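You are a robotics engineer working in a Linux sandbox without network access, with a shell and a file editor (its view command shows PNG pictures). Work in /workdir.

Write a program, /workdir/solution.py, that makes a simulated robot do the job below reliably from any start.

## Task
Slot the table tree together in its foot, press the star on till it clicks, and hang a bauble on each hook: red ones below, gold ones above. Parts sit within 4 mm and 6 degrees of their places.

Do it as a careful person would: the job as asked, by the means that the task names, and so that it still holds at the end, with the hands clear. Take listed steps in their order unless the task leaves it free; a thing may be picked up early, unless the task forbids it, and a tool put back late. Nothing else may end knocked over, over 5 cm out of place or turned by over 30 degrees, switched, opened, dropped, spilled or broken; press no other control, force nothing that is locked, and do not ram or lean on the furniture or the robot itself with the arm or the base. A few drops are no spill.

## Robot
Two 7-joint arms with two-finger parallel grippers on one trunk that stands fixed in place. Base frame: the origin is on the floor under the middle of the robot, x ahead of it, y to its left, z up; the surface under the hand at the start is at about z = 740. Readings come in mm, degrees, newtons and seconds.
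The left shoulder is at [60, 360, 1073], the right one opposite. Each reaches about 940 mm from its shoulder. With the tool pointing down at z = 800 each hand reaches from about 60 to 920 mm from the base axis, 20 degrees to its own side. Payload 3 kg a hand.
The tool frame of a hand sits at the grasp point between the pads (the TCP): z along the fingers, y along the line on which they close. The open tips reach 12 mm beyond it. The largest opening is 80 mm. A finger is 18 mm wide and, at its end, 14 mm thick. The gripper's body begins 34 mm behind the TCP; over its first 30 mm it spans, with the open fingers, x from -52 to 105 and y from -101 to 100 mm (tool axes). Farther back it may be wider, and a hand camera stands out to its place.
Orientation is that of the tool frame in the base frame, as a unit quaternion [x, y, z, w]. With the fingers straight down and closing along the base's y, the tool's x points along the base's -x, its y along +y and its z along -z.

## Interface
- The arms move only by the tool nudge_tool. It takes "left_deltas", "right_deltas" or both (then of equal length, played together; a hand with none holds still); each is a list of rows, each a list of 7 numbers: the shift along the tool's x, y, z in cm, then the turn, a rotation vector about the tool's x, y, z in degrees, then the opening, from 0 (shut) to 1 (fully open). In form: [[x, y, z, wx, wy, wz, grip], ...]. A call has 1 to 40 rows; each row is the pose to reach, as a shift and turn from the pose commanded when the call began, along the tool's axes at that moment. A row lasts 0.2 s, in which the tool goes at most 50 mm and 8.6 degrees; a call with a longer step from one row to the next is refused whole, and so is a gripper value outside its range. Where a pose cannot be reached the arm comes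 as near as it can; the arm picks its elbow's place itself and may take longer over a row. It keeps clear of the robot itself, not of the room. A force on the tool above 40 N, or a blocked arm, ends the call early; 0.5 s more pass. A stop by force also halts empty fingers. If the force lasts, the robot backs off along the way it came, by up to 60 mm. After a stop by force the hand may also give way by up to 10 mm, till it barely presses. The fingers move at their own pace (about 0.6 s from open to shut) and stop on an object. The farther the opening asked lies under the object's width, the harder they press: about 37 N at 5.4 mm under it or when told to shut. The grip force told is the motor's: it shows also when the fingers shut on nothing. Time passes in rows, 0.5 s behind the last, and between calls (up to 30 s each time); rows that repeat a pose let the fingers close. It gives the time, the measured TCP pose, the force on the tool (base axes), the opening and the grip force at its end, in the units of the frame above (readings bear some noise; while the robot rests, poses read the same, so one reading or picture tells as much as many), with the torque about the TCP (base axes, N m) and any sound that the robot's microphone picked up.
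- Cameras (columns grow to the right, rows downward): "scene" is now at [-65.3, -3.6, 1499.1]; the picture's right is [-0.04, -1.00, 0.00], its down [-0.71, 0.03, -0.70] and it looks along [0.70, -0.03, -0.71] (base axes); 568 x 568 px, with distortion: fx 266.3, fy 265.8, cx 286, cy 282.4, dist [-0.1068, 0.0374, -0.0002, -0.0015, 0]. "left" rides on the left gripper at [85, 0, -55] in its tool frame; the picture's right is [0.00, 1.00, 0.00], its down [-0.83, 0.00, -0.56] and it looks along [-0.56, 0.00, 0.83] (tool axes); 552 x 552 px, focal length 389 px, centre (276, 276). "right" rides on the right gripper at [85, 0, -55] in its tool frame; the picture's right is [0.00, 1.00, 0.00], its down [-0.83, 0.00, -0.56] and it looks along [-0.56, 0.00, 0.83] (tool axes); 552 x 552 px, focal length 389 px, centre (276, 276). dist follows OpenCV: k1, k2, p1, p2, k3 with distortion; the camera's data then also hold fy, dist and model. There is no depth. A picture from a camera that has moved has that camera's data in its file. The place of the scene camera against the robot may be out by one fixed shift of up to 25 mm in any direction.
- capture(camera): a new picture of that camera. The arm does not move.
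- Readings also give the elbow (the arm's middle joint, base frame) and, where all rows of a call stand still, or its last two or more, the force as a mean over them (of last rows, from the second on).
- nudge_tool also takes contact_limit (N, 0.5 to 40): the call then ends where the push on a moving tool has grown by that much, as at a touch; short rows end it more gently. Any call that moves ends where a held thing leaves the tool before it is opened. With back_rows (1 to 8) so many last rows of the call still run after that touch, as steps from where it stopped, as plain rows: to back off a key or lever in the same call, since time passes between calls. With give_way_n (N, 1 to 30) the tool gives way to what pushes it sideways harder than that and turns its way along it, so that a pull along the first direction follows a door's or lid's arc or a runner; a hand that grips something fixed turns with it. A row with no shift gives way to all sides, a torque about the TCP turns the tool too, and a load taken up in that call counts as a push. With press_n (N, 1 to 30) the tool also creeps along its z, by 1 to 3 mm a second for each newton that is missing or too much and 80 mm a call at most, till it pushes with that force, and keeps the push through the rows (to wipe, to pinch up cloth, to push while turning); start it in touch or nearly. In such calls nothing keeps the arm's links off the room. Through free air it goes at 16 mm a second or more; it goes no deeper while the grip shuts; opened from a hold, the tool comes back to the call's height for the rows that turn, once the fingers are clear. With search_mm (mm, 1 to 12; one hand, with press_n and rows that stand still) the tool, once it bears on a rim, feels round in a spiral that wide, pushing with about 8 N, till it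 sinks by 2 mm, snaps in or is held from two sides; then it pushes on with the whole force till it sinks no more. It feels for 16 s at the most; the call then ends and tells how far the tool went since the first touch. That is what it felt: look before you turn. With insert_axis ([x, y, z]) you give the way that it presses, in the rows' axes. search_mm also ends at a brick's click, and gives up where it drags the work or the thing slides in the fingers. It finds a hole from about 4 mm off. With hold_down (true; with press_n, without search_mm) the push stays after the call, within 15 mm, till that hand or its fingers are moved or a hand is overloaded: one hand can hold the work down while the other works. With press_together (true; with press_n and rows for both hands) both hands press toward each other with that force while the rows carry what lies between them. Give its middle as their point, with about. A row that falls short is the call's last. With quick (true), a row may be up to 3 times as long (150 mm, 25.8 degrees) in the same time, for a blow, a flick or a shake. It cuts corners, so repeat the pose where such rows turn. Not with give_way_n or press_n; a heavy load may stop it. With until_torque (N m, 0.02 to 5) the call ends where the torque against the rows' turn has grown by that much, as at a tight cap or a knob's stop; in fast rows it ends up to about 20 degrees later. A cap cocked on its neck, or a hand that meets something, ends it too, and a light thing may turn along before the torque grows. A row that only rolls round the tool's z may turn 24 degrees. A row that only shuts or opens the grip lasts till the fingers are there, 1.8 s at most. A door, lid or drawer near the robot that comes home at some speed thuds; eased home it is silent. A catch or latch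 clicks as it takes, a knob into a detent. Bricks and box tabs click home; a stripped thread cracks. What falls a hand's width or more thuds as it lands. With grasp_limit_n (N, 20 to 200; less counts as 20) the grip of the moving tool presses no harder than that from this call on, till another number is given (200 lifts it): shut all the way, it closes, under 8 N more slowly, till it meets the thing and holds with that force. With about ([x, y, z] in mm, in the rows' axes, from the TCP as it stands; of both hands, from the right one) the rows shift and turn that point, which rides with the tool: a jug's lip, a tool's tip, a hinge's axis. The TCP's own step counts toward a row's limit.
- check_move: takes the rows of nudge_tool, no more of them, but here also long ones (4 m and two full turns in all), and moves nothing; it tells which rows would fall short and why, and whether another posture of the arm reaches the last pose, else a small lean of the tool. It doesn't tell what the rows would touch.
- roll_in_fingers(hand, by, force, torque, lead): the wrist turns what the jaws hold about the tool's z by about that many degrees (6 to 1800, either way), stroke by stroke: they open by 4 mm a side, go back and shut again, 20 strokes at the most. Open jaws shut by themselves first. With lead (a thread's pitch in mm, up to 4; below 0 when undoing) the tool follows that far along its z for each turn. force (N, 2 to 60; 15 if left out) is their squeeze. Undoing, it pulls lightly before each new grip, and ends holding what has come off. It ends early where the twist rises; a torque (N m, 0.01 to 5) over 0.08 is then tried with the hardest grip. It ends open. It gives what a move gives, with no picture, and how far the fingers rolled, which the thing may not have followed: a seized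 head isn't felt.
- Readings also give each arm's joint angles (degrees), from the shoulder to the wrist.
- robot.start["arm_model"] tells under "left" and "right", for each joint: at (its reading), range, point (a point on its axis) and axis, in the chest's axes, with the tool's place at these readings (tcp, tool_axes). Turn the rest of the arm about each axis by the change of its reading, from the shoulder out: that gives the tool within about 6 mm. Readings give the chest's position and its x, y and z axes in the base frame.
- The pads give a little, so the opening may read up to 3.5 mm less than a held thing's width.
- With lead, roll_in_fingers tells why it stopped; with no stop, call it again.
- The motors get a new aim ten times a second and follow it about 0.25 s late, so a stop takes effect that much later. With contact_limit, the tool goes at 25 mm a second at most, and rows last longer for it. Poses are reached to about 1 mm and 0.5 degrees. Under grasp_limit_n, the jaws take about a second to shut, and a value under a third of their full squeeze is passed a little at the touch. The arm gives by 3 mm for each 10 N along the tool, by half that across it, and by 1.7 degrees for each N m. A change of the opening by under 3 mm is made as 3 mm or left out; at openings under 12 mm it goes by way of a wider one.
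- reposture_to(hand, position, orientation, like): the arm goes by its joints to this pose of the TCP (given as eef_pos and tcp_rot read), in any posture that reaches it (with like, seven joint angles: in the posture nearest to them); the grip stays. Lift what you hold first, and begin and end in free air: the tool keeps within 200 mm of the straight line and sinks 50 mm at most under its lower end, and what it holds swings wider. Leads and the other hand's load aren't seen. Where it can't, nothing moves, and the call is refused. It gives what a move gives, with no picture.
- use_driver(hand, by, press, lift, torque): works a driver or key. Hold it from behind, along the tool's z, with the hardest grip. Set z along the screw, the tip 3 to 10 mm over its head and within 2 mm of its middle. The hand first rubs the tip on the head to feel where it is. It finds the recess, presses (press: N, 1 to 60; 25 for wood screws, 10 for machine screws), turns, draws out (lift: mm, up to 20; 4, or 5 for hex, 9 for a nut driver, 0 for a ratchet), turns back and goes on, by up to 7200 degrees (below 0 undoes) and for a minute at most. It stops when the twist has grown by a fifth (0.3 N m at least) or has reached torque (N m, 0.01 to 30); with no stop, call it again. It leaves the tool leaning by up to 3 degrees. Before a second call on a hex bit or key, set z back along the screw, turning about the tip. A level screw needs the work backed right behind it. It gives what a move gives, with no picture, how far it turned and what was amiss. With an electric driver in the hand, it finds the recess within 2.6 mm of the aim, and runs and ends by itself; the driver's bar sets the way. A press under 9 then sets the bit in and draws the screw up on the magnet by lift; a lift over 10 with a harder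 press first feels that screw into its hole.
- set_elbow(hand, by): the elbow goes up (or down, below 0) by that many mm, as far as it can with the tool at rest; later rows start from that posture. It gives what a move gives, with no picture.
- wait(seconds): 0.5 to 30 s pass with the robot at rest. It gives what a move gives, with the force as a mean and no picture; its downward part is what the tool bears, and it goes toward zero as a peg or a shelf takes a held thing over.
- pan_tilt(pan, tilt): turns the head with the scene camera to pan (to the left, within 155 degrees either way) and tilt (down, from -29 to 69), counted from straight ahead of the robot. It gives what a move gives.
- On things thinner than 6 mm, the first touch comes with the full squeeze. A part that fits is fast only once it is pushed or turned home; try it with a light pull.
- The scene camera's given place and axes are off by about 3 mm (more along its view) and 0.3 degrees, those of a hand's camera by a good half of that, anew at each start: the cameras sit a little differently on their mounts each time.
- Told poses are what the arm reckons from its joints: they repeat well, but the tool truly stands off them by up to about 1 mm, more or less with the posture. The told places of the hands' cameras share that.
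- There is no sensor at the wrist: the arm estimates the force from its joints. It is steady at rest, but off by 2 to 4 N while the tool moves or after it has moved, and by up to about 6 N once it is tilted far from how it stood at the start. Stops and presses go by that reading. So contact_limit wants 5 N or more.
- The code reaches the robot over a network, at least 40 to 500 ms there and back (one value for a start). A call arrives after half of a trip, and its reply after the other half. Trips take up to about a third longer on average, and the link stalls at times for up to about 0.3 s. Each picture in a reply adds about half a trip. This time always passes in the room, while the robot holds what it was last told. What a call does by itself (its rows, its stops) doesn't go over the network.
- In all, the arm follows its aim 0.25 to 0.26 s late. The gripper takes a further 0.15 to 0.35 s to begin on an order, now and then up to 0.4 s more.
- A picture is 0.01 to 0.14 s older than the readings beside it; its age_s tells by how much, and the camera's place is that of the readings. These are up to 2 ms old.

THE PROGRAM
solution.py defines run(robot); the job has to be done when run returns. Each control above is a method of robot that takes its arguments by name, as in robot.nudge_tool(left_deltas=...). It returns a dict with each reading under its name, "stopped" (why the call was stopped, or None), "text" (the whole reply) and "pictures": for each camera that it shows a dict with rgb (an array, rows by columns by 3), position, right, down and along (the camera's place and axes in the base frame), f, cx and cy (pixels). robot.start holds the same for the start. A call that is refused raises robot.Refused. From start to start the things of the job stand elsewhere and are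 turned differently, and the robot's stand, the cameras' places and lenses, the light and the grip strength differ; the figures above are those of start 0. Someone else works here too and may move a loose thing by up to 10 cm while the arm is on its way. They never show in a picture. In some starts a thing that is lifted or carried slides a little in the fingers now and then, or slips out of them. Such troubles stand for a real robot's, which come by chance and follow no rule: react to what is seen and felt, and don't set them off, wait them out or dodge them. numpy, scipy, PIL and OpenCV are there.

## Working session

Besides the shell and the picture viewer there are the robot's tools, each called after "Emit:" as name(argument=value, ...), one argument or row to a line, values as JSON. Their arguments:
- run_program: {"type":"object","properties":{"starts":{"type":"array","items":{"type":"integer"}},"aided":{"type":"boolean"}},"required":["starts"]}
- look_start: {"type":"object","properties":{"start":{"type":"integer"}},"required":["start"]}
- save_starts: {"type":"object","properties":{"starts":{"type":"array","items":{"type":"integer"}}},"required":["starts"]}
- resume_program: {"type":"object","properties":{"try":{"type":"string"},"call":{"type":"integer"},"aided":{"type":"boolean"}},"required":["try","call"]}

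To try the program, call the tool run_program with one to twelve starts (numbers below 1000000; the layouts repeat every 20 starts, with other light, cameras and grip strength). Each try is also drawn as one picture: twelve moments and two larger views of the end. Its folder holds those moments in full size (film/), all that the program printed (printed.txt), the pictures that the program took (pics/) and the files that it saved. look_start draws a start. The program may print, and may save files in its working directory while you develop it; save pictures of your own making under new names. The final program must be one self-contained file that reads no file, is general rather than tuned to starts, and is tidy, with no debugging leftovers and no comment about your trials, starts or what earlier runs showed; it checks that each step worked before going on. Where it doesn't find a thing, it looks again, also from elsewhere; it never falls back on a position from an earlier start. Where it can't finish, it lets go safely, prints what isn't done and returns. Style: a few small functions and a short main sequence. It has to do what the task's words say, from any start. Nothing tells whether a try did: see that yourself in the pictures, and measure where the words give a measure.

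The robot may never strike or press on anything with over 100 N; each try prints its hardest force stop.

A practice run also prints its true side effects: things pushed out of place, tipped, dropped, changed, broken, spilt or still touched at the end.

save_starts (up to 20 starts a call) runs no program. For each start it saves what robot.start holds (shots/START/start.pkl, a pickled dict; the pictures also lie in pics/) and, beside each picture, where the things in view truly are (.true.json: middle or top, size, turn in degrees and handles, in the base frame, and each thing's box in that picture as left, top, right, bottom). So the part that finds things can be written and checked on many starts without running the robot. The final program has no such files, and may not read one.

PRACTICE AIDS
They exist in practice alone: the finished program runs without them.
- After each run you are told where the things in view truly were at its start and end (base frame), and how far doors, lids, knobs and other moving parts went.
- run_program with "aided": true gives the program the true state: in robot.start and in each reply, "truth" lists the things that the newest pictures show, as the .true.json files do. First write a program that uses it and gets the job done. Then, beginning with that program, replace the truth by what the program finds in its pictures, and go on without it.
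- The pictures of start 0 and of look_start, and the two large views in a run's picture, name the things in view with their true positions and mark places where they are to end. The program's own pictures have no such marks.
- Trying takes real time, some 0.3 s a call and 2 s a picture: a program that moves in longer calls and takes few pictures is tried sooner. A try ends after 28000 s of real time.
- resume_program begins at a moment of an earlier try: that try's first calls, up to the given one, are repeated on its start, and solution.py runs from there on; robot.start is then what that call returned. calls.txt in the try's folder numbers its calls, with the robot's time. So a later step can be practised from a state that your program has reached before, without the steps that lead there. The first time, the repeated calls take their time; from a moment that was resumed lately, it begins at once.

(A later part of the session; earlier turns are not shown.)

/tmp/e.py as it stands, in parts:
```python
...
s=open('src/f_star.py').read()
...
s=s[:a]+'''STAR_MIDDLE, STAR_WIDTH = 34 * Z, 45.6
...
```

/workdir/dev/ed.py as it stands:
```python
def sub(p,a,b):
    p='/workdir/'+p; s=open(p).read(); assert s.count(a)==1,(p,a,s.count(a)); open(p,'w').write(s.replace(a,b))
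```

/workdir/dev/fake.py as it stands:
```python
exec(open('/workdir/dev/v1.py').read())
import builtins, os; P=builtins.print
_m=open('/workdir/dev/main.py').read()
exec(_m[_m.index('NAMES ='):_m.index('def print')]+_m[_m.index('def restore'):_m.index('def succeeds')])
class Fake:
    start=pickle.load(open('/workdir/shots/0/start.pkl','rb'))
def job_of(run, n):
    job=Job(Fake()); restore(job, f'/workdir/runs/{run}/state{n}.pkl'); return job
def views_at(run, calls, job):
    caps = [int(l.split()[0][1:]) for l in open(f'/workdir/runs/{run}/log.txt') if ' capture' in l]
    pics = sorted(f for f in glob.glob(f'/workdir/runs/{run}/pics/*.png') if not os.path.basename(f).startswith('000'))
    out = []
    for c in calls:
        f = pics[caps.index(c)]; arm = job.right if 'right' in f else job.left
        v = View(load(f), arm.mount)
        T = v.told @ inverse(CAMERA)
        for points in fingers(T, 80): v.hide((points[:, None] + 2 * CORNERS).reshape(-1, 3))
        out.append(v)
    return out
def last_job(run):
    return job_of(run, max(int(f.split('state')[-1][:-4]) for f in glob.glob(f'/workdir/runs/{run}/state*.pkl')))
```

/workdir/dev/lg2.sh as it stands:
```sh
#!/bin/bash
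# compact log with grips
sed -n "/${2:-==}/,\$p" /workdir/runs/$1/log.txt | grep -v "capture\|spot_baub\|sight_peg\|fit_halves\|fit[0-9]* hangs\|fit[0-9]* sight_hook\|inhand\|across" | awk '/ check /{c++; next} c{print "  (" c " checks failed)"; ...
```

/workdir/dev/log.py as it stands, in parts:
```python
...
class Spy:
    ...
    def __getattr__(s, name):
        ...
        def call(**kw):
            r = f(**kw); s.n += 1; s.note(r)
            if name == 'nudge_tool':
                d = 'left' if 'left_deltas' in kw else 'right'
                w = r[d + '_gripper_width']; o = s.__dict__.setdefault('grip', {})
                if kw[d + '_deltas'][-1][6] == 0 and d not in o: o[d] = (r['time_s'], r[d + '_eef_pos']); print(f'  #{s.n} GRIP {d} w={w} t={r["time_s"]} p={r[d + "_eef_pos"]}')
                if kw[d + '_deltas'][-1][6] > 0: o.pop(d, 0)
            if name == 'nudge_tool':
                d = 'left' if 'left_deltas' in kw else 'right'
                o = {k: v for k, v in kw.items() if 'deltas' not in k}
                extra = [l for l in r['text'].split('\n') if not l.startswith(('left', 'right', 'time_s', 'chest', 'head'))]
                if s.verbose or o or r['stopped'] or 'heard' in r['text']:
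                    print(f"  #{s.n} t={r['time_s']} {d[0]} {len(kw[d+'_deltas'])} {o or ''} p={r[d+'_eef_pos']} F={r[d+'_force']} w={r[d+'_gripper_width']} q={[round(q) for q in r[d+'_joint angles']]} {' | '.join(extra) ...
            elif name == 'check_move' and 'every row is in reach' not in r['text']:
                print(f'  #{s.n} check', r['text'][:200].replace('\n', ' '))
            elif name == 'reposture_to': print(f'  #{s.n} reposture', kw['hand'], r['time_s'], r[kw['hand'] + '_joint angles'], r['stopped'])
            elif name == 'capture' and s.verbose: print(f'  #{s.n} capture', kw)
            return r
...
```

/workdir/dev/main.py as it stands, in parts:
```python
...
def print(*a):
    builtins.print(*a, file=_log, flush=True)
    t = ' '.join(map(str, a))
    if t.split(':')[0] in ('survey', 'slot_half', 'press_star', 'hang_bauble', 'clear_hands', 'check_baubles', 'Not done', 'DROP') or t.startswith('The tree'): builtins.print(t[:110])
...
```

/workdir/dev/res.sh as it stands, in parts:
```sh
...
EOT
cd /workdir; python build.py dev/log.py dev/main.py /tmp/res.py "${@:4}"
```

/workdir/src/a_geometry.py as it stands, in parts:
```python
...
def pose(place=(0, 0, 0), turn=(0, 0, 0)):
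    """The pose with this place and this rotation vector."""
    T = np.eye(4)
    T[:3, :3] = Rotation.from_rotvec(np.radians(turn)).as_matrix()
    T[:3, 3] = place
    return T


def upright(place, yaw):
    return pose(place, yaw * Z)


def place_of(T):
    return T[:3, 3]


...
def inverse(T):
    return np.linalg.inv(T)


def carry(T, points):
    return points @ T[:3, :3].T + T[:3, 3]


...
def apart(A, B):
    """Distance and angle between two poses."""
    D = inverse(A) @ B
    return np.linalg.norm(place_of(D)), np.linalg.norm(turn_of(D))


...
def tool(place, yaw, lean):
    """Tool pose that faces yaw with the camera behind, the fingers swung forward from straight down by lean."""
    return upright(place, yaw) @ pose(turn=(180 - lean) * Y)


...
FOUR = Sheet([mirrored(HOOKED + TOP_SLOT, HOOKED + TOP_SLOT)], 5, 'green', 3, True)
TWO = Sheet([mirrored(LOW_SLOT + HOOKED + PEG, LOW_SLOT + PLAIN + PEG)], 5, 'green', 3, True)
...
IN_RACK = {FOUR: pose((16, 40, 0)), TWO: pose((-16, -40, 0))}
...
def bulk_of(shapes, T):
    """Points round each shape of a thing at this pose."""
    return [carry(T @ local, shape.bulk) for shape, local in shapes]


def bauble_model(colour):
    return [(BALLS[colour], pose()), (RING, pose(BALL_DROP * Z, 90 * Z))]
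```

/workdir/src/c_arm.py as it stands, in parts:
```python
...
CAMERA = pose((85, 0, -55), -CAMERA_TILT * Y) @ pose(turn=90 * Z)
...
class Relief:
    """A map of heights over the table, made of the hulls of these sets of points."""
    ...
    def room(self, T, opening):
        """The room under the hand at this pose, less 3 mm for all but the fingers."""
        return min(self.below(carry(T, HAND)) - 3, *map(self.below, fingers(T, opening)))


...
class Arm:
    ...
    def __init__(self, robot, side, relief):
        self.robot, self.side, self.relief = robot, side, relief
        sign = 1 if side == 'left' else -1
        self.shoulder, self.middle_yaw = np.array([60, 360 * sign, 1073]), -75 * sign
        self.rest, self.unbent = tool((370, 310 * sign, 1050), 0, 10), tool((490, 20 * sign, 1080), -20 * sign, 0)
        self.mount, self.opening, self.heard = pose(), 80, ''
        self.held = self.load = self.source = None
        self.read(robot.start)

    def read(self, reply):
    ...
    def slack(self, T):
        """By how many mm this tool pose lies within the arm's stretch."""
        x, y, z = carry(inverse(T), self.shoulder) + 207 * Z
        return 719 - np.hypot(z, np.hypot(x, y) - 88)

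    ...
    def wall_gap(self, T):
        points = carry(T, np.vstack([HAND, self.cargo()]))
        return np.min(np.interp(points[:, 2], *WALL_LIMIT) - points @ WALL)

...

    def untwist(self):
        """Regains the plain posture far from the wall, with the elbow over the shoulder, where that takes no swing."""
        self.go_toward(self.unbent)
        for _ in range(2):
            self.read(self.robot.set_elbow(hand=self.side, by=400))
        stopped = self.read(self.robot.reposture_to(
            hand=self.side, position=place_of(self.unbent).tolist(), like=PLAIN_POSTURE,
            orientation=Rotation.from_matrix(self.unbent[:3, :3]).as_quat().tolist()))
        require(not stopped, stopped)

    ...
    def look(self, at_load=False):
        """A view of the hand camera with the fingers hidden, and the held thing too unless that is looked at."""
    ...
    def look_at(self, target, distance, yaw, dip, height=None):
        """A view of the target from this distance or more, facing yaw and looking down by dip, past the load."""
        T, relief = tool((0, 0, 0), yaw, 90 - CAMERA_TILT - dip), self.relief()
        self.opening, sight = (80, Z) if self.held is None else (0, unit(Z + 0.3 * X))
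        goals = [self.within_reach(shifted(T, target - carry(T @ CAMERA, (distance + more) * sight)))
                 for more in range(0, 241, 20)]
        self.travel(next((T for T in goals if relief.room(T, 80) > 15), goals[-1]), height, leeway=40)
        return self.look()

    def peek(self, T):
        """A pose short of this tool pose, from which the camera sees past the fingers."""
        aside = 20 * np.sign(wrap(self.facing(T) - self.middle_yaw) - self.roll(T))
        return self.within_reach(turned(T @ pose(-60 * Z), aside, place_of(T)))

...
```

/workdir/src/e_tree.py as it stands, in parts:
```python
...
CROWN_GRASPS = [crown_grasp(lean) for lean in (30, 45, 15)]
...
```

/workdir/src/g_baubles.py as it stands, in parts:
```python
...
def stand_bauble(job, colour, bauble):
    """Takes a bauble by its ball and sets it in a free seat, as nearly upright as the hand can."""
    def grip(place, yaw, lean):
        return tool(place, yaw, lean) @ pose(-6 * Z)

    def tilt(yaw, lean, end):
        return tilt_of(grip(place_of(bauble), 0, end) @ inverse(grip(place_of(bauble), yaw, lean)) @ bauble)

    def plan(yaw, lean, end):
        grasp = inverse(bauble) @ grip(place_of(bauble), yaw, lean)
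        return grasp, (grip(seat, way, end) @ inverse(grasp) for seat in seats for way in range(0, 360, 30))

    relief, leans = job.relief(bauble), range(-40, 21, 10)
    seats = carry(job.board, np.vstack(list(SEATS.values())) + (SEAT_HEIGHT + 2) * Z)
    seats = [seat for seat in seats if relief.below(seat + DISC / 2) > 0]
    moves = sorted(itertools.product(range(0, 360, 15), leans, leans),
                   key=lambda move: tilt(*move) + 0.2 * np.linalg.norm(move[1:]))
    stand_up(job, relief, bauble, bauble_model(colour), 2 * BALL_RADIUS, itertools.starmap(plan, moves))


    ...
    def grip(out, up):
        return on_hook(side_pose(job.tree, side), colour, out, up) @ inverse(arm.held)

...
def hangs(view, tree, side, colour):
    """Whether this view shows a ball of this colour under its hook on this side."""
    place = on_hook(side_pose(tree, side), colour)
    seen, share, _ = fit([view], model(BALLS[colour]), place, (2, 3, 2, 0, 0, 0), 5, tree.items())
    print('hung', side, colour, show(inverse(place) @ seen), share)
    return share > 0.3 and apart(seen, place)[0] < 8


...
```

View /workdir/pics/tmp.png

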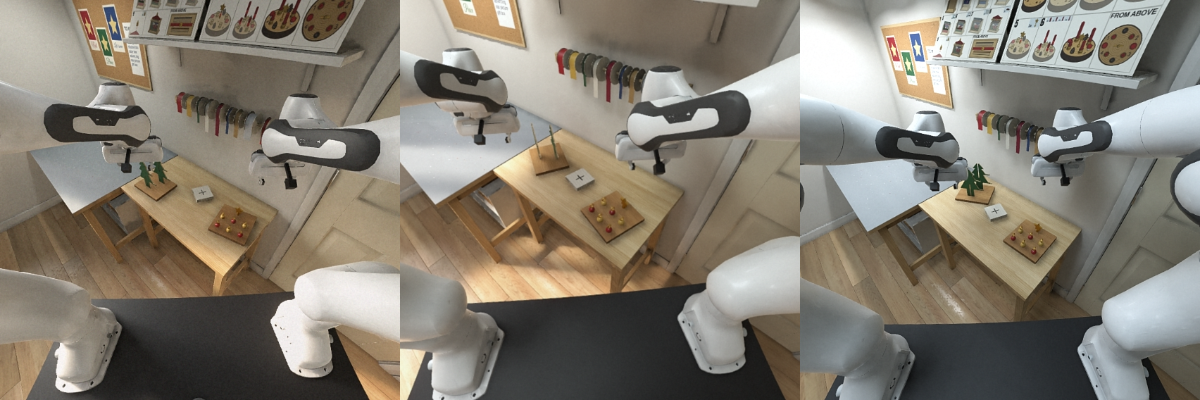

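```bash
cd /workdir && python - <<'EOF'
exec(open('/workdir/dev/ed.py').read())
sub('src/c_arm.py','''        self.rest, self.unbent = tool((370, 310 * sign, 1050), 0, 10), tool((490, 20 * sign, 1080), -20 * sign, 0)
''','''        self.rest = tool((370, 60 + 370 * sign, 1050), 0, 10)
        self.unbent = tool((490, 20 * sign, 1080), -20 * sign, 0)
''')
sub('src/c_arm.py','''goals[-1]), height, leeway=40)
        return self.look()''','''goals[-1]), height, leeway=40)
        if abs(self.joints[1]) > 20 and abs(self.joints[2]) > 60:
            self.raise_elbow()
        return self.look()''')
sub('src/c_arm.py','''    def untwist(self):''','''    def raise_elbow(self):
        self.read(self.robot.set_elbow(hand=self.side, by=400))

    def untwist(self):''')
sub('src/c_arm.py','''        for _ in range(2):
            self.read(self.robot.set_elbow(hand=self.side, by=400))
''','''        self.raise_elbow()
        self.raise_elbow()
''')
sub('src/g_baubles.py','''    def plan(yaw, lean, end):
        grasp = inverse(bauble) @ grip(place_of(bauble), yaw, lean)
''','''    def spares_ring(yaw, lean, _):
        x, y, z = carry(inverse(grip(place_of(bauble), yaw, lean)), bulk_of(bauble_model(colour), bauble)[1]).T
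        return not np.any((np.abs(x) < 13) & (np.abs(y) > 11) & (z < 14))

    def plan(yaw, lean, end):
        grasp = inverse(bauble) @ grip(place_of(bauble), yaw, lean)
''')
sub('src/g_baubles.py','''    moves = sorted(itertools.product(range(0, 360, 15), leans, leans),
''','''    moves = sorted((move for move in itertools.product(range(0, 360, 15), leans, leans) if spares_ring(*move)),
''')
sub('src/g_baubles.py','return share > 0.3 and apart(seen, place)[0] < 8','return share > 0.22 and apart(seen, place)[0] < 8')
sub('dev/log.py',"            elif name == 'capture'","            elif name == 'set_elbow': print(f'  #{s.n} elbow', kw['hand'], r['time_s'], [round(q) for q in r[kw['hand'] + '_joint angles']], r['stopped'])\n            elif name == 'capture'")
sub('dev/log.py',"'time_s', 'chest', 'head'))]","'time_s', 'chest', 'head', 'stops so far'))]")
EOF
cat > dev/plan3.py <<'EOF'
def SAB_PLAN(r):
    for n in r.choice(6, 2, replace=False): yield ('take_bauble', n + 1), (r.choice([1, 1, 2, 2, 3]), r.uniform(0.1, 1))
EOF
python build.py dev/log.py dev/main.py dev/plan3.py dev/sab.py
```

```text
(no output)
```

Emit:
run_program(
  starts=[20,21,22,23,24,25],
  aided=true,
)

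```text
start 20: the program ran to its end; ended at 1119 s after 641 calls; force stops 0; side effects: none; picture: runs/050_start20/film.png
truly, at the start (base frame, mm): tree foot middle [730.0, -47.0, 750.0], turned -164.0 degrees; four-hook tree half middle [837.0, 201.0, 844.0], turned -131.0 degrees; two-hook tree half middle [791.0, 270.0, 850.0], turned -131.0 degrees; hanging bauble middle [489.0, -112.0, 776.0], turned -122.0 degrees; hanging bauble middle [508.0, -194.0, 776.0], turned -122.0 degrees; hanging bauble middle [457.0, -162.0, 776.0], turned -122.0 degrees; hanging bauble middle [540.0, -143.0, 776.0], turned -122.0 degrees; hanging bauble middle [426.0, -213.0, 776.0], turned -122.0 degrees; hanging bauble middle [477.0, -245.0, 776.0], turned -122.0 degrees; tree star middle [559.0, -226.0, 785.0], turned 148.0 degrees; bauble board middle [508.0, -194.0, 751.0], turned -122.0 degrees; tree board middle [818.0, 240.0, 748.0], turned -131.0 degrees
truly, at the end (base frame, mm): tree foot middle [732.0, -46.0, 750.0], turned -165.0 degrees; four-hook tree half middle [731.0, -46.0, 846.0], turned -165.0 degrees; two-hook tree half middle [729.0, -35.0, 852.0], turned 105.0 degrees; hanging bauble middle [712.0, 27.0, 795.0], turned 105.0 degrees; hanging bauble middle [657.0, -66.0, 795.0], turned 15.0 degrees; hanging bauble middle [715.0, 14.0, 856.0], turned 107.0 degrees; hanging bauble middle [671.0, -64.0, 855.0], turned -165.0 degrees; hanging bauble middle [805.0, -26.0, 795.0], turned 16.0 degrees; hanging bauble middle [792.0, -29.0, 855.0], turned 18.0 degrees; tree star middle [731.0, -46.0, 975.0], turned 74.0 degrees; bauble board middle [508.0, -194.0, 751.0], turned -122.0 degrees
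press_star: the star is not in the hand
DROP: hang_bauble call 360 from [ 642.  -121.   860.6]
hang_bauble: the held thing left the tool
DROP: hang_bauble call 545 from [ 425.3 -213.2  813.2]
hang_bauble: the held thing left the tool
The tree is done.

start 21: the program ran to its end; ended at 456 s after 258 calls; force stops 0; side effects: tree lower is still touched; picture: runs/050_start21/film.png
truly, at the start (base frame, mm): tree foot middle [702.0, 13.0, 750.0], turned -148.0 degrees; four-hook tree half middle [923.0, 104.0, 844.0], turned -153.0 degrees; two-hook tree half middle [905.0, 185.0, 850.0], turned -153.0 degrees; hanging bauble middle [460.0, -58.0, 776.0], turned -99.0 degrees; hanging bauble middle [510.0, -126.0, 776.0], turned -99.0 degrees; hanging bauble middle [451.0, -117.0, 776.0], turned -99.0 degrees; hanging bauble middle [520.0, -67.0, 776.0], turned -99.0 degrees; hanging bauble middle [442.0, -176.0, 776.0], turned -99.0 degrees; hanging bauble middle [501.0, -185.0, 776.0], turned -99.0 degrees; tree star middle [570.0, -135.0, 785.0], turned 171.0 degrees; bauble board middle [510.0, -126.0, 751.0], turned -99.0 degrees
truly, at the end (base frame, mm): tree foot middle [702.0, 13.0, 750.0], turned -148.0 degrees; four-hook tree half middle [464.0, -137.0, 1048.0], turned -160.0 degrees; two-hook tree half middle [912.0, 183.0, 850.0], turned -160.0 degrees; hanging bauble middle [460.0, -58.0, 776.0], turned -99.0 degrees; hanging bauble middle [510.0, -126.0, 776.0], turned -99.0 degrees; hanging bauble middle [451.0, -117.0, 776.0], turned -99.0 degrees; hanging bauble middle [520.0, -67.0, 776.0], turned -99.0 degrees; hanging bauble middle [442.0, -176.0, 776.0], turned -99.0 degrees; hanging bauble middle [501.0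, -185.0, 776.0], turned -99.0 degrees; tree star middle [570.0, -135.0, 785.0], turned 171.0 degrees; bauble board middle [510.0, -126.0, 751.0], turned -99.0 degrees
slot_half: the grasp missed
slot_half: the grasp missed
slot_half: the grasp missed
slot_half: the grasp missed
clear_hands: row 1 steps farther than a row can; nothing moved
clear_hands: row 1 steps farther than a row can; nothing moved
clear_hands: row 1 steps farther than a row can; nothing moved
clear_hands: row 1 steps farther than a row can; nothing moved
Not done: stand the four-hook half in the foot, slot the two-hook half in, press the star on, hang a red baubl

start 22: the program ran to its end; ended at 1024 s after 648 calls; force stops 0; side effects: tree bauble1 on the floor; picture: runs/050_start22/film.png
truly, at the start (base frame, mm): tree foot middle [706.0, 0.0, 750.0], turned -141.0 degrees; four-hook tree half middle [789.0, 175.0, 844.0], turned -149.0 degrees; two-hook tree half middle [766.0, 254.0, 850.0], turned -149.0 degrees; hanging bauble middle [485.0, -49.0, 776.0], turned -129.0 degrees; hanging bauble middle [493.0, -134.0, 776.0], turned -129.0 degrees; hanging bauble middle [447.0, -96.0, 776.0], turned -129.0 degrees; hanging bauble middle [531.0, -88.0, 776.0], turned -129.0 degrees; hanging bauble middle [408.0, -142.0, 776.0], turned -129.0 degrees; hanging bauble middle [455.0, -180.0, 776.0], turned -129.0 degrees; tree star middle [539.0, -172.0, 785.0], turned 141.0 degrees; bauble board middle [493.0, -134.0, 751.0], turned -129.0 degrees; tree board middle [782.0, 217.0, 748.0], turned -149.0 degrees
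truly, at the end (base frame, mm): tree foot middle [708.0, 5.0, 750.0], turned -50.0 degrees; four-hook tree half middle [708.0, 4.0, 846.0], turned -50.0 degrees; two-hook tree half middle [699.0, -3.0, 852.0], turned -141.0 degrees; hanging bauble middle [306.0, 306.0, 10.0], turned -156.0 degrees; hanging bauble middle [659.0, 62.0, 795.0], turned 132.0 degrees; hanging bauble middle [660.0, -35.0, 855.0], turned -141.0 degrees; hanging bauble middle [531.0, -88.0, 776.0], turned -129.0 degrees; hanging bauble middle [647.0, -46.0, 795.0], turned -148.0 degrees; hanging bauble middle [669.0, 50.0, 855.0], turned 131.0 degrees; tree star middle [708.0, 4.0, 975.0], turned 170.0 degrees; bauble board middle [493.0, -134.0, 751.0], turned -130.0 degrees
DROP: hang_bauble call 231 from [ 408.9 -142.6  812.8]
hang_bauble: the held thing left the tool
DROP: hang_bauble call 378 from [617.7 -71.3 860.2]
hang_bauble: the held thing left the tool
hang_bauble: the red bauble is nowhere to be seen
hang_bauble: the red bauble is nowhere to be seen
hang_bauble: the red bauble is nowhere to be seen
hang_bauble: the red bauble is nowhere to be seen
Not done: hang a red bauble on the near side, hang a gold bauble on the near side, make sure that all baubles

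start 23: the program ran to its end; ended at 972 s after 671 calls; force stops 0; side effects: none; picture: runs/050_start23/film.png
truly, at the start (base frame, mm): tree foot middle [754.0, 6.0, 750.0], turned -130.0 degrees; four-hook tree half middle [846.0, 214.0, 844.0], turned -116.0 degrees; two-hook tree half middle [784.0, 268.0, 850.0], turned -116.0 degrees; hanging bauble middle [422.0, -43.0, 776.0], turned -119.0 degrees; hanging bauble middle [445.0, -125.0, 776.0], turned -119.0 degrees; hanging bauble middle [393.0, -95.0, 776.0], turned -119.0 degrees; hanging bauble middle [474.0, -73.0, 776.0], turned -119.0 degrees; hanging bauble middle [363.0, -148.0, 776.0], turned -119.0 degrees; hanging bauble middle [415.0, -177.0, 776.0], turned -119.0 degrees; tree star middle [497.0, -155.0, 785.0], turned 151.0 degrees; bauble board middle [445.0, -125.0, 751.0], turned -119.0 degrees
truly, at the end (base frame, mm): tree foot middle [752.0, 7.0, 750.0], turned -131.0 degrees; four-hook tree half middle [753.0, 7.0, 846.0], turned -131.0 degrees; two-hook tree half middle [745.0, 14.0, 852.0], turned 138.0 degrees; hanging bauble middle [802.0, 64.0, 795.0], turned 55.0 degrees; hanging bauble middle [696.0, 59.0, 795.0], turned -42.0 degrees; hanging bauble middle [707.0, 48.0, 855.0], turned 138.0 degrees; hanging bauble middle [474.0, -73.0, 776.0], turned -119.0 degrees; hanging bauble middle [672.0, 0.0, 752.0], turned 156.0 degrees; hanging bauble middle [794.0, 54.0, 855.0], turned 51.0 degrees; tree star middle [753.0, 7.0, 975.0], turned 76.0 degrees; bauble board middle [445.0, -125.0, 751.0], turned -119.0 degrees
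DROP: hang_bauble call 221 from [668.8 -36.4 792.5]
hang_bauble: the held thing left the tool
DROP: hang_bauble call 263 from [614.7 -59.6 857.6]
hang_bauble: the held thing left the tool
hang_bauble: the hand has no room to pick it up
hang_bauble: the hand has no room to pick it up
hang_bauble: the hand has no room to pick it up
hang_bauble: the hand has no room to pick it up
Not done: hang a red bauble on the near side, hang a gold bauble on the near side, make sure that all baubles

start 24: the program ran to its end; ended at 853 s after 561 calls; force stops 0; side effects: none; picture: runs/050_start24/film.png
truly, at the start (base frame, mm): tree foot middle [722.0, 8.0, 750.0], turned -146.0 degrees; four-hook tree half middle [858.0, 118.0, 844.0], turned -167.0 degrees; two-hook tree half middle [861.0, 201.0, 850.0], turned -167.0 degrees; hanging bauble middle [605.0, -95.0, 776.0], turned -154.0 degrees; hanging bauble middle [577.0, -175.0, 776.0], turned -154.0 degrees; hanging bauble middle [551.0, -121.0, 776.0], turned -154.0 degrees; hanging bauble middle [631.0, -149.0, 776.0], turned -154.0 degrees; hanging bauble middle [497.0, -147.0, 776.0], turned -154.0 degrees; hanging bauble middle [523.0, -201.0, 776.0], turned -154.0 degrees; tree star middle [604.0, -229.0, 785.0], turned 116.0 degrees; bauble board middle [577.0, -175.0, 751.0], turned -154.0 degrees
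truly, at the end (base frame, mm): tree foot middle [720.0, 9.0, 750.0], turned -60.0 degrees; four-hook tree half middle [720.0, 9.0, 846.0], turned -60.0 degrees; two-hook tree half middle [711.0, 4.0, 852.0], turned -150.0 degrees; hanging bauble middle [681.0, 77.0, 795.0], turned 120.0 degrees; hanging bauble middle [635.0, 19.0, 750.0], turned 117.0 degrees; hanging bauble middle [587.0, -119.0, 766.0], turned 16.0 degrees; hanging bauble middle [631.0, -149.0, 776.0], turned -154.0 degrees; hanging bauble middle [625.0, -27.0, 751.0], turned 169.0 degrees; hanging bauble middle [689.0, 64.0, 855.0], turned 120.0 degrees; tree star middle [721.0, 9.0, 975.0], turned 166.0 degrees; bauble board middle [577.0, -175.0, 751.0], turned -154.0 degrees
DROP: hang_bauble call 217 from [587.9 -59.6 857.4]
hang_bauble: the held thing left the tool
hang_bauble: the right hand fell short by 18 mm, 9 degrees
DROP: hang_bauble call 297 from [610.7 -36.7 861.1]
hang_bauble: the held thing left the tool
hang_bauble: the hand has no room to pick it up
hang_bauble: the hand has no room to pick it up
hang_bauble: the hand has no room to pick it up
hang_bauble: the hand has no room to pick it up
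Not done: hang a red bauble on the left side, hang a gold bauble on the left side, hang a red bauble on the ne

start 25: the program ran to its end; ended at 974 s after 706 calls; force stops 0; side effects: none; picture: runs/050_start25/film.png
truly, at the start (base frame, mm): tree foot middle [700.0, 18.0, 750.0], turned -148.0 degrees; four-hook tree half middle [871.0, 138.0, 844.0], turned -164.0 degrees; two-hook tree half middle [869.0, 220.0, 850.0], turned -164.0 degrees; hanging bauble middle [501.0, -26.0, 776.0], turned -150.0 degrees; hanging bauble middle [479.0, -108.0, 776.0], turned -150.0 degrees; hanging bauble middle [449.0, -56.0, 776.0], turned -150.0 degrees; hanging bauble middle [531.0, -79.0, 776.0], turned -150.0 degrees; hanging bauble middle [397.0, -86.0, 776.0], turned -150.0 degrees; hanging bauble middle [426.0, -138.0, 776.0], turned -150.0 degrees; tree star middle [508.0, -160.0, 785.0], turned 120.0 degrees; bauble board middle [479.0, -108.0, 751.0], turned -150.0 degrees; tree board middle [875.0, 180.0, 748.0], turned -164.0 degrees
truly, at the end (base frame, mm): tree foot middle [699.0, 24.0, 750.0], turned -148.0 degrees; four-hook tree half middle [699.0, 23.0, 846.0], turned -147.0 degrees; two-hook tree half middle [694.0, 33.0, 852.0], turned 121.0 degrees; hanging bauble middle [506.0, -22.0, 776.0], turned -140.0 degrees; hanging bauble middle [660.0, 87.0, 795.0], turned 121.0 degrees; hanging bauble middle [667.0, 77.0, 855.0], turned -59.0 degrees; hanging bauble middle [625.0, -25.0, 752.0], turned 171.0 degrees; hanging bauble middle [751.0, 57.0, 855.0], turned 33.0 degrees; tree star middle [699.0, 23.0, 975.0], turned 81.0 degrees; bauble board middle [483.0, -104.0, 751.0], turned -152.0 degrees
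DROP: hang_bauble call 357 from [448.7 -55.7 826.6]
hang_bauble: the held thing left the tool
DROP: hang_bauble call 436 from [643.3 -34.2 852. ]
hang_bauble: the held thing left the tool
hang_bauble: the grasp missed
hang_bauble: the right hand fell short by 15 mm, 8 degrees
hang_bauble: the right hand fell short by 17 mm, 9 degrees
hang_bauble: the right hand fell short by 15 mm, 7 degrees
hang_bauble: the right hand fell short by 18 mm, 9 degrees
Not done: hang a red bauble on the near side, hang a gold bauble on the near side, make sure that all baubles
```

```bash
cd /workdir && L=runs/050_start21/log.txt; grep -v "capture\|spot_baub" $L | sed -n '/== slot_half/,/grasp missed/p' | cut -c1-190 | tail -42; tail -8 $L | cut -c1-200
```

```text
  #42 t=52.5 l 10  p=[789.7, 126.5, 1037.2] F=[-1.5, -0.2, 0.4] w=80.0 q=[14, 46, 8, 56, -6, 78, 2] 
  #45 t=55.6 l 9  p=[748.3, 99.9, 1017.8] F=[-0.8, 0.5, 1.3] w=80.0 q=[25, 28, -3, 92, -16, 44, 49] 
  #48 t=58.8 l 11  p=[790.6, 274.3, 1018.7] F=[-1.0, 1.1, 1.4] w=80.0 q=[-10, 29, 18, 93, 6, 43, -43] 
  fit_halves 0.59 four [914.2 190.2 744.6] yaw 27.4 tilt [-0.  0.] two [922.2 104.4 744.7] yaw 27.4 tilt [0.  0.1]
  fit_halves 0.72 four [922.3 104.5 744.7] yaw -152.6 tilt [-0.  -0.1] two [914.2 190.2 744.6] yaw -152.7 tilt [ 0. -0.]
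  fit_halves 0.59 four [914.2 190.2 744.6] yaw 27.4 tilt [-0.  0.] two [922.2 104.4 744.7] yaw 27.4 tilt [0.  0.1]
  fit_halves 0.72 four [922.3 104.5 744.7] yaw -152.6 tilt [-0.  -0.1] two [914.2 190.2 744.6] yaw -152.7 tilt [ 0. -0.]
  fit_halves 0.72 four [922.3 104.5 744.7] yaw -152.6 tilt [-0.  -0.1] two [914.2 190.2 744.6] yaw -152.7 tilt [ 0. -0.]
  fit_halves 0.59 four [914.2 190.2 744.6] yaw 27.4 tilt [-0.  0.] two [922.2 104.4 744.7] yaw 27.4 tilt [0.  0.1]
  #52 t=64.6 l 12  p=[849.8, 173.1, 962.8] F=[-1.8, 0.7, 0.7] w=32.0 q=[35, 44, -27, 91, -13, 7, 42] 
  fit5 take green n=1 share=0.73 [914.  190.4 744.4] yaw -152.7 tilt [ 0. -0.]
  #54 t=66.2 l 3  p=[864.1, 164.2, 952.9] F=[-1.6, -1.3, -0.7] w=32.0 q=[45, 54, -40, 79, -9, 25, 62] 
  #55 t=69.1 l 11 {'contact_limit': 10} p=[892.2, 178.8, 920.7] F=[-3.8, -0.2, 1.9] w=32.0 q=[39, 61, -37, 70, -8, 26, 60] 
  #56 GRIP left w=4.5 t=70.9 p=[892.4, 179.4, 920.8]
  #56 t=70.9 l 4  p=[892.4, 179.4, 920.8] F=[-3.6, 0.2, 1.9] w=4.5 q=[38, 61, -37, 70, -8, 26, 60] 
  #57 t=72.3 l 4  p=[898.3, 182.4, 921.5] F=[-3.7, -1.4, 0.7] w=4.5 q=[34, 59, -31, 72, -8, 18, 51] 
  #58 t=74.2 l 4  p=[898.2, 182.5, 921.6] F=[-3.6, -1.2, -0.4] w=31.5 q=[34, 59, -31, 72, -9, 17, 50] 
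  #59 t=75.8 l 4  p=[867.1, 173.2, 952.8] F=[-2.1, 0.6, 2.2] w=31.5 q=[40, 51, -34, 83, -10, 16, 52] 
  #61 t=78.9 l 12  p=[807.0, 174.7, 1037.0] F=[-0.8, -0.5, 1.2] w=79.8 q=[18, 46, -7, 54, 5, 79, -2] 
  #64 t=81.8 l 8  p=[757.7, 97.1, 1017.9] F=[-1.9, 1.0, 1.0] w=79.8 q=[37, 31, -17, 89, -6, 45, 43] 
  #67 t=85.2 l 12  p=[800.0, 271.7, 1017.4] F=[-1.0, 0.7, 1.3] w=79.8 q=[3, 30, 2, 89, 16, 46, -49] 
  fit_halves 0.61 four [920.6 192.2 744.7] yaw 20.3 tilt [2.9 0. ] two [918.8 105.8 744.8] yaw 20.6 tilt [0.  0.1]
  fit_halves 0.78 four [919.  105.9 744.8] yaw -159.3 tilt [0.  0.1] two [920.6 192.3 744.8] yaw -159.7 tilt [-2.9  0. ]
  fit_halves 0.78 four [919.  105.9 744.8] yaw -159.3 tilt [0.  0.1] two [920.6 192.3 744.8] yaw -159.7 tilt [-2.9  0. ]
  fit_halves 0.61 four [920.6 192.2 744.7] yaw 20.3 tilt [2.9 0. ] two [918.8 105.8 744.8] yaw 20.6 tilt [0.  0.1]
  #71 t=93.1 l 12  p=[844.5, 88.2, 927.7] F=[-2.5, -0.4, 0.9] w=31.5 q=[32, 50, -17, 76, 1, 27, 24] 
  fit6 take green n=1 share=0.83 [918.8 106.  744.4] yaw -159.3 tilt [0.  0.1]
  #73 t=94.6 l 3  p=[856.8, 82.4, 905.3] F=[-3.1, -0.4, 1.5] w=31.5 q=[38, 60, -27, 62, 1, 39, 48] 
  #74 t=97.1 l 9 {'contact_limit': 10} p=[874.3, 89.2, 874.5] F=[-2.2, -0.2, 1.0] w=31.5 q=[34, 68, -26, 53, 2, 41, 48] 
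  #75 GRIP left w=4.8 t=99.2 p=[874.4, 88.8, 874.6]
  #75 t=99.2 l 4  p=[874.4, 88.8, 874.6] F=[-1.8, -0.8, 0.6] w=4.8 q=[34, 68, -26, 53, 2, 41, 48] 
  #76 t=100.8 l 5  p=[873.6, 88.7, 898.6] F=[-2.2, 0.4, 1.5] w=4.8 q=[35, 64, -26, 55, 2, 41, 47] 
  #77 t=102.6 l 6  p=[837.3, 62.5, 1035.2] F=[-1.4, -0.7, -0.4] w=4.8 q=[41, 49, -28, 62, -1, 50, 48] 
  #79 t=109.9 l 22  p=[370.3, 430.3, 1050.2] F=[-1.3, -0.2, 0.2] w=4.8 q=[28, -62, -41, 164, -40, 65, 18] 
  #84 t=117.9 l 34  p=[484.7, 110.6, 1091.3] F=[-1.6, 0.9, 2.5] w=4.8 q=[105, -79, -81, 138, -23, 47, -47] 
  #85 t=121.9 r 14  p=[475.0, -125.6, 1165.5] F=[-0.8, 0.0, 2.7] w=32.0 q=[69, -35, -49, 141, 42, 48, -78] 
  #86 t=128.1 r 28 {'contact_limit': 10} p=[470.5, -12.9, 1098.4] F=[1.2, -0.5, 2.7] w=32.0 q=[91, -20, -57, 138, 64, 38, -91] 
  #87 GRIP right w=0.0 t=130.0 p=[470.5, -13.0, 1098.4]
  #87 t=130.0 r 4  p=[470.5, -13.0, 1098.4] F=[1.2, -0.6, 2.8] w=0.0 q=[91, -20, -57, 138, 64, 38, -91] 
  #88 t=131.8 r 4  p=[470.5, -13.0, 1098.4] F=[1.2, -0.6, 2.8] w=32.0 q=[91, -20, -57, 138, 64, 38, -91] 
  #89 t=133.0 r 3  p=[472.5, -51.2, 1121.7] F=[2.6, 0.8, 2.9] w=32.0 q=[82, -26, -53, 140, 55, 40, -86] 
slot_half: the grasp missed
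  #248 check right hand would fall short: row 17, 18, 19, 20, 21, 22, 23, 24 (row 17: joint 6, 7 at its end (1 is at the shoulder); short by 45.0 mm and 7.0 degrees; no clear posture reaches the last 
  #250 t=445.8 r 12  p=[492.2, -20.8, 1081.1] F=[1.5, 0.6, -0.5] w=4.5 q=[8, 0, 30, 118, 0, 62, 18] 
  #251 elbow right 446.7 [8, 0, 30, 118, 0, 62, 18] None
  #252 elbow right 447.6 [8, 0, 30, 118, 0, 62, 18] None
  #253 reposture right 448.7 [8.3, -0.4, 30.0, 117.6, 0.0, 62.6, 18.4] None
  #254 t=456.0 r 40  p=[514.2, -119.3, 1086.9] F=[0.9, 2.0, 3.5] w=4.5 q=[11, 74, 40, 26, 19, 172, -122] 
clear_hands: row 1 steps farther than a row can; nothing moved
Not done: stand the four-hook half in the foot, slot the two-hook half in, press the star on, hang a red bauble on the far side, hang a gold bauble on the far side, hang a red bauble on the left side,
```

```bash
cd /workdir && L=runs/050_start21/log.txt; dev/lg2.sh 050_start21 "grasp missed" 170 | grep -v "elbow\|reposture" | head -40; cat > dev/v10.py <<'EOF'
exec(open('/workdir/dev/fake.py').read())
job=last_job('050_start21'); arm=job.left
found=upright((919,105.9,744.8),-159.3)
job.rack=upright((920.6,192.3,744.8),-159.7)@inverse(IN_RACK[TWO])
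relief=job.relief(); outline=Relief([carry(found,FOUR.points)])
for T in (found,found@pose(turn=180*Z)):
  for g in CROWN_GRASPS:
    s=T@g; peek=arm.peek(s)
    P(round(arm.slack(s)),round(arm.slack(job.foot@g)),round((inverse(T)@peek@CAMERA)[1,3]),round(relief.room(s,32)),round(arm.wall_gap(s)),round(relief.room(peek,32)),round(outline.room(peek,32)))
EOF
python dev/v10.py
```

```text
slot_half: the grasp missed
  #118 GRIP right w=0.0 t=186.5 p=[471.0, -12.5, 1099.4]
slot_half: the grasp missed
  #149 GRIP right w=5.0 t=243.0 p=[470.9, -13.0, 1099.7]
  #162 GRIP left w=0.0 t=275.1 p=[476.3, 114.2, 1145.6]
slot_half: the grasp missed
  #192 GRIP left w=0.0 t=331.3 p=[476.8, 114.8, 1145.0]
slot_half: the grasp missed
== clear_hands [] call 194 t 334.6
  (1 checks failed)
clear_hands: row 1 steps farther than a row can; nothing moved
  (1 checks failed)
  (1 checks failed)
  (1 checks failed)
clear_hands: row 1 steps farther than a row can; nothing moved
  (1 checks failed)
  (1 checks failed)
  (1 checks failed)
clear_hands: row 1 steps farther than a row can; nothing moved
  (1 checks failed)
  (1 checks failed)
  (1 checks failed)
clear_hands: row 1 steps farther than a row can; nothing moved
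Not done: stand the four-hook half in the foot, slot the two-hook half in, press the star on, hang a red bauble on the far side, hang a gold bauble on the far side, hang 
-1 128 -45 68 51 120 20
24 141 -48 67 80 170 0
-35 108 -60 69 29 139 26
-200 128 170 -11 -62 191 241
-245 141 194 -11 -76 207 207
-152 108 140 -6 -36 217 244
```

View /workdir/runs/050_start21/film.png

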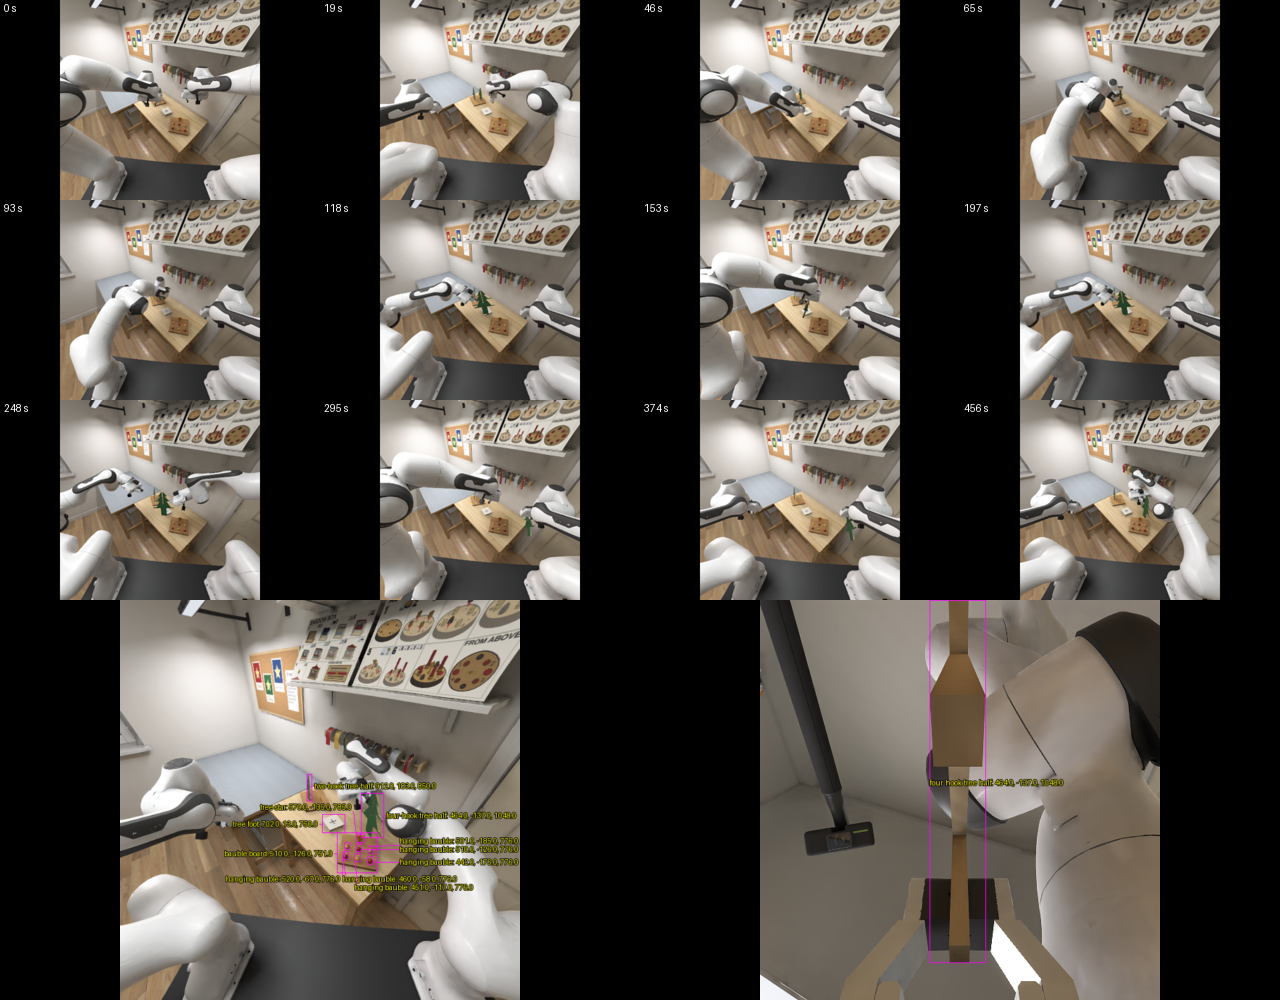

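```bash
cd /workdir && for s in 23 24 25; do echo "--- $s"; L=runs/050_start$s/log.txt; grep "spot_baub\|^hang_b\|DROP\|^==\|GRIP\|fit_halves" $L | tail -12 | cut -c1-170; done; dev/lg2.sh 050_start25 "call 436" 200 | grep -v elbow | head -40
```

```text
--- 23
hang_bauble: the hand has no room to pick it up
  fit_halves 0.80 four [751.8   7.2 746.4] yaw -131.3 tilt [ 0.  -0.1] two [752.2   7.3 746.7] yaw 138.4 tilt [-0. -0.]
  spot_baubles g[474. -72. 766.]y-121t1
  spot_baubles r[664. -11. 762.]y-145t65 g[474. -72. 761.]y78t128 g[1054.  150.  766.]y-170t139
  spot_baubles r[668.  -8. 753.]y156t97
hang_bauble: the hand has no room to pick it up
  fit_halves 0.82 four [752.1   7.4 746.4] yaw -131.3 tilt [ 0.  -0.1] two [752.8   7.5 746.2] yaw 138.3 tilt [ 0. -0.]
  spot_baubles g[474. -72. 767.]y60t1
  spot_baubles r[664. -11. 761.]y70t35 g[473. -72. 763.]y44t63 g[1051.  148.  768.]y-121t96
  spot_baubles r[668.  -8. 753.]y-24t96
hang_bauble: the hand has no room to pick it up
== clear_hands [] call 669 t 967.2
--- 24
  spot_baubles r[627.   9. 755.]y-121t34 r[619. -36. 754.]y-14t110 r[619.  -5. 766.]y136t100 g[ 630. -149.  767.]y25t1 g[ 577. -115.  769.]y17t109
  spot_baubles r[621. -36. 752.]y170t102 r[629.  11. 753.]y-61t106 g[ 632. -150.  766.]y-23t147 g[ 578. -115.  769.]y-159t108
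hang_bauble: the hand has no room to pick it up
  fit_halves 0.81 four [719.3   9.2 746.4] yaw -59.5 tilt [0.1 0.1] two [719.3   9.2 746.3] yaw -149.5 tilt [-0.1 -0.2]
  spot_baubles r[627.  10. 753.]y-57t108 r[619. -36. 753.]y-17t110 r[620.  -3. 764.]y-45t102 g[ 631. -149.  766.]y27t1 g[ 577. -114.  768.]y-162t109
  spot_baubles r[621. -36. 753.]y-13t79 r[629.  10. 753.]y-60t106 g[ 578. -115.  770.]y23t108
hang_bauble: the hand has no room to pick it up
  fit_halves 0.82 four [719.5   8.2 746.3] yaw -59.7 tilt [ 0.1 -0.1] two [719.2   8.1 746.2] yaw -149.4 tilt [ 0.  -0.3]
  spot_baubles r[627.  10. 754.]y-117t34 r[619. -36. 753.]y-18t108 r[619.  -5. 766.]y137t100 g[ 631. -149.  766.]y-155t1 g[ 577. -114.  768.]y16t109
  spot_baubles r[620. -36. 753.]y-10t77 r[629.  10. 753.]y-60t106 g[ 578. -115.  770.]y22t108
hang_bauble: the hand has no room to pick it up
== clear_hands [] call 559 t 846.9
--- 25
  spot_baubles r[507. -22. 766.]y39t5
  spot_baubles r[507. -22. 766.]y40t5 g[623. -35. 753.]y171t98
hang_bauble: the right hand fell short by 17 mm, 9 degrees
  fit_halves 0.88 four [699.6  23.3 746.1] yaw -147.4 tilt [0.1 0.1] two [699.8  23.5 746.2] yaw 121.4 tilt [-0.2  0.1]
  spot_baubles r[507. -22. 766.]y40t5
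  spot_baubles r[507. -22. 766.]y-140t5 g[624. -35. 753.]y172t97
hang_bauble: the right hand fell short by 15 mm, 7 degrees
  fit_halves 0.86 four [699.1  23.6 745.7] yaw -147.4 tilt [0.1 0.1] two [699.3  23.7 745.8] yaw 121.5 tilt [-0.1  0.1]
  spot_baubles r[507. -23. 766.]y-141t5 g[617. -39. 759.]y85t71
  spot_baubles r[507. -22. 766.]y-140t5 g[624. -35. 753.]y171t98
hang_bauble: the right hand fell short by 18 mm, 9 degrees
== clear_hands [] call 704 t 970.1
DROP: hang_bauble call 436 from [643.3 -34.2 852. ]
  #438 GRIP right w=0.0 t=614.8 p=[641.8, -37.0, 910.9]
hang_bauble: the held thing left the tool
  #448 reposture right 628.5 [19.6, -0.2, 18.8, 117.3, -0.2, 63.0, 18.4] None
hung left gold [-0. -0.  0.] yaw -0.0 tilt [-0.  0.] 0.0
  fit64 take gold n=1 share=0.76 [517.9 -49.7 768.5] yaw 154.0 tilt [-122.6   27.2]
  #477 GRIP right w=24.5 t=664.5 p=[519.5, -51.2, 772.5]
  #481 t=675.2 r 21 {'contact_limit': 6} p=[427.5, -135.2, 771.8] F=[0.3, -1.2, 0.9] w=24.5 stopped in row 21 (right hand): the force on the tool changed by as much as was asked; 
  fit65 take gold n=1 share=0.39 [ 429.1 -132.2  767.2] yaw -17.5 tilt [ 7.3 18.7]
  #501 GRIP right w=2.4 t=703.2 p=[432.6, -137.5, 794.8]
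hang_bauble: the grasp missed
  #513 reposture right 723.3 [84.0, -0.5, -45.6, 117.7, -0.2, 62.4, 18.7] None
hung left gold [0. 0. 0.] yaw 0.0 tilt [-0.  0.] 0.0
  fit67 take gold n=1 share=0.58 [ 429.4 -132.2  766.4] yaw 72.6 tilt [-0.7 -7.1]
  #542 GRIP right w=18.5 t=759.9 p=[427.1, -138.4, 793.6]
hung left gold [ 2.   1.2 -0.3] yaw 0.0 tilt [-0.  0.] 0.8157894736842105
== hang_bauble ['near', 'red'] call 552 t 772.8
hung near red [0. 0. 0.] yaw -0.0 tilt [0. 0.] 0.0
  fit72 take gold n=1 share=0.54 [700.4  22.1 945.8] yaw 93.6 tilt [0. 0.]
  #573 GRIP right w=7.9 t=797.3 p=[700.8, 23.0, 984.1]
  fit73 take red n=1 share=0.66 [507.2 -22.3 766.1] yaw 40.3 tilt [-4.8 -0.5]
hang_bauble: the right hand fell short by 15 mm, 8 degrees
  #603 reposture right 841.8 [45.6, -0.1, -7.3, 117.3, 0.1, 63.1, 18.1] None
hung near red [0. 0. 0.] yaw 0.0 tilt [0. 0.] 0.0
  fit75 take red n=1 share=0.72 [506.9 -22.5 766.2] yaw 40.0 tilt [-4.7 -0.8]
hang_bauble: the right hand fell short by 17 mm, 9 degrees
  #640 reposture right 889.5 [46.5, -0.2, -8.2, 117.4, 0.1, 62.9, 18.0] None
hung near red [0. 0. 0.] yaw 0.0 tilt [-0. -0.] 0.0
  fit77 take red n=1 share=0.67 [507.2 -22.5 766.2] yaw 40.2 tilt [-4.8 -0.4]
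hang_bauble: the right hand fell short by 15 mm, 7 degrees
  #677 reposture right 938.6 [65.7, -0.3, -27.4, 117.4, -0.2, 62.9, 18.3] None
hung near red [0. 0. 0.] yaw -0.0 tilt [-0. -0.] 0.0
  fit79 take red n=1 share=0.69 [507.1 -22.4 766.3] yaw 39.8 tilt [-4.8 -0.8]
hang_bauble: the right hand fell short by 18 mm, 9 degrees
== clear_hands [] call 704 t 970.1
Not done: hang a red bauble on the near side, hang a gold bauble on the near side, make sure that all baubles hang.
```

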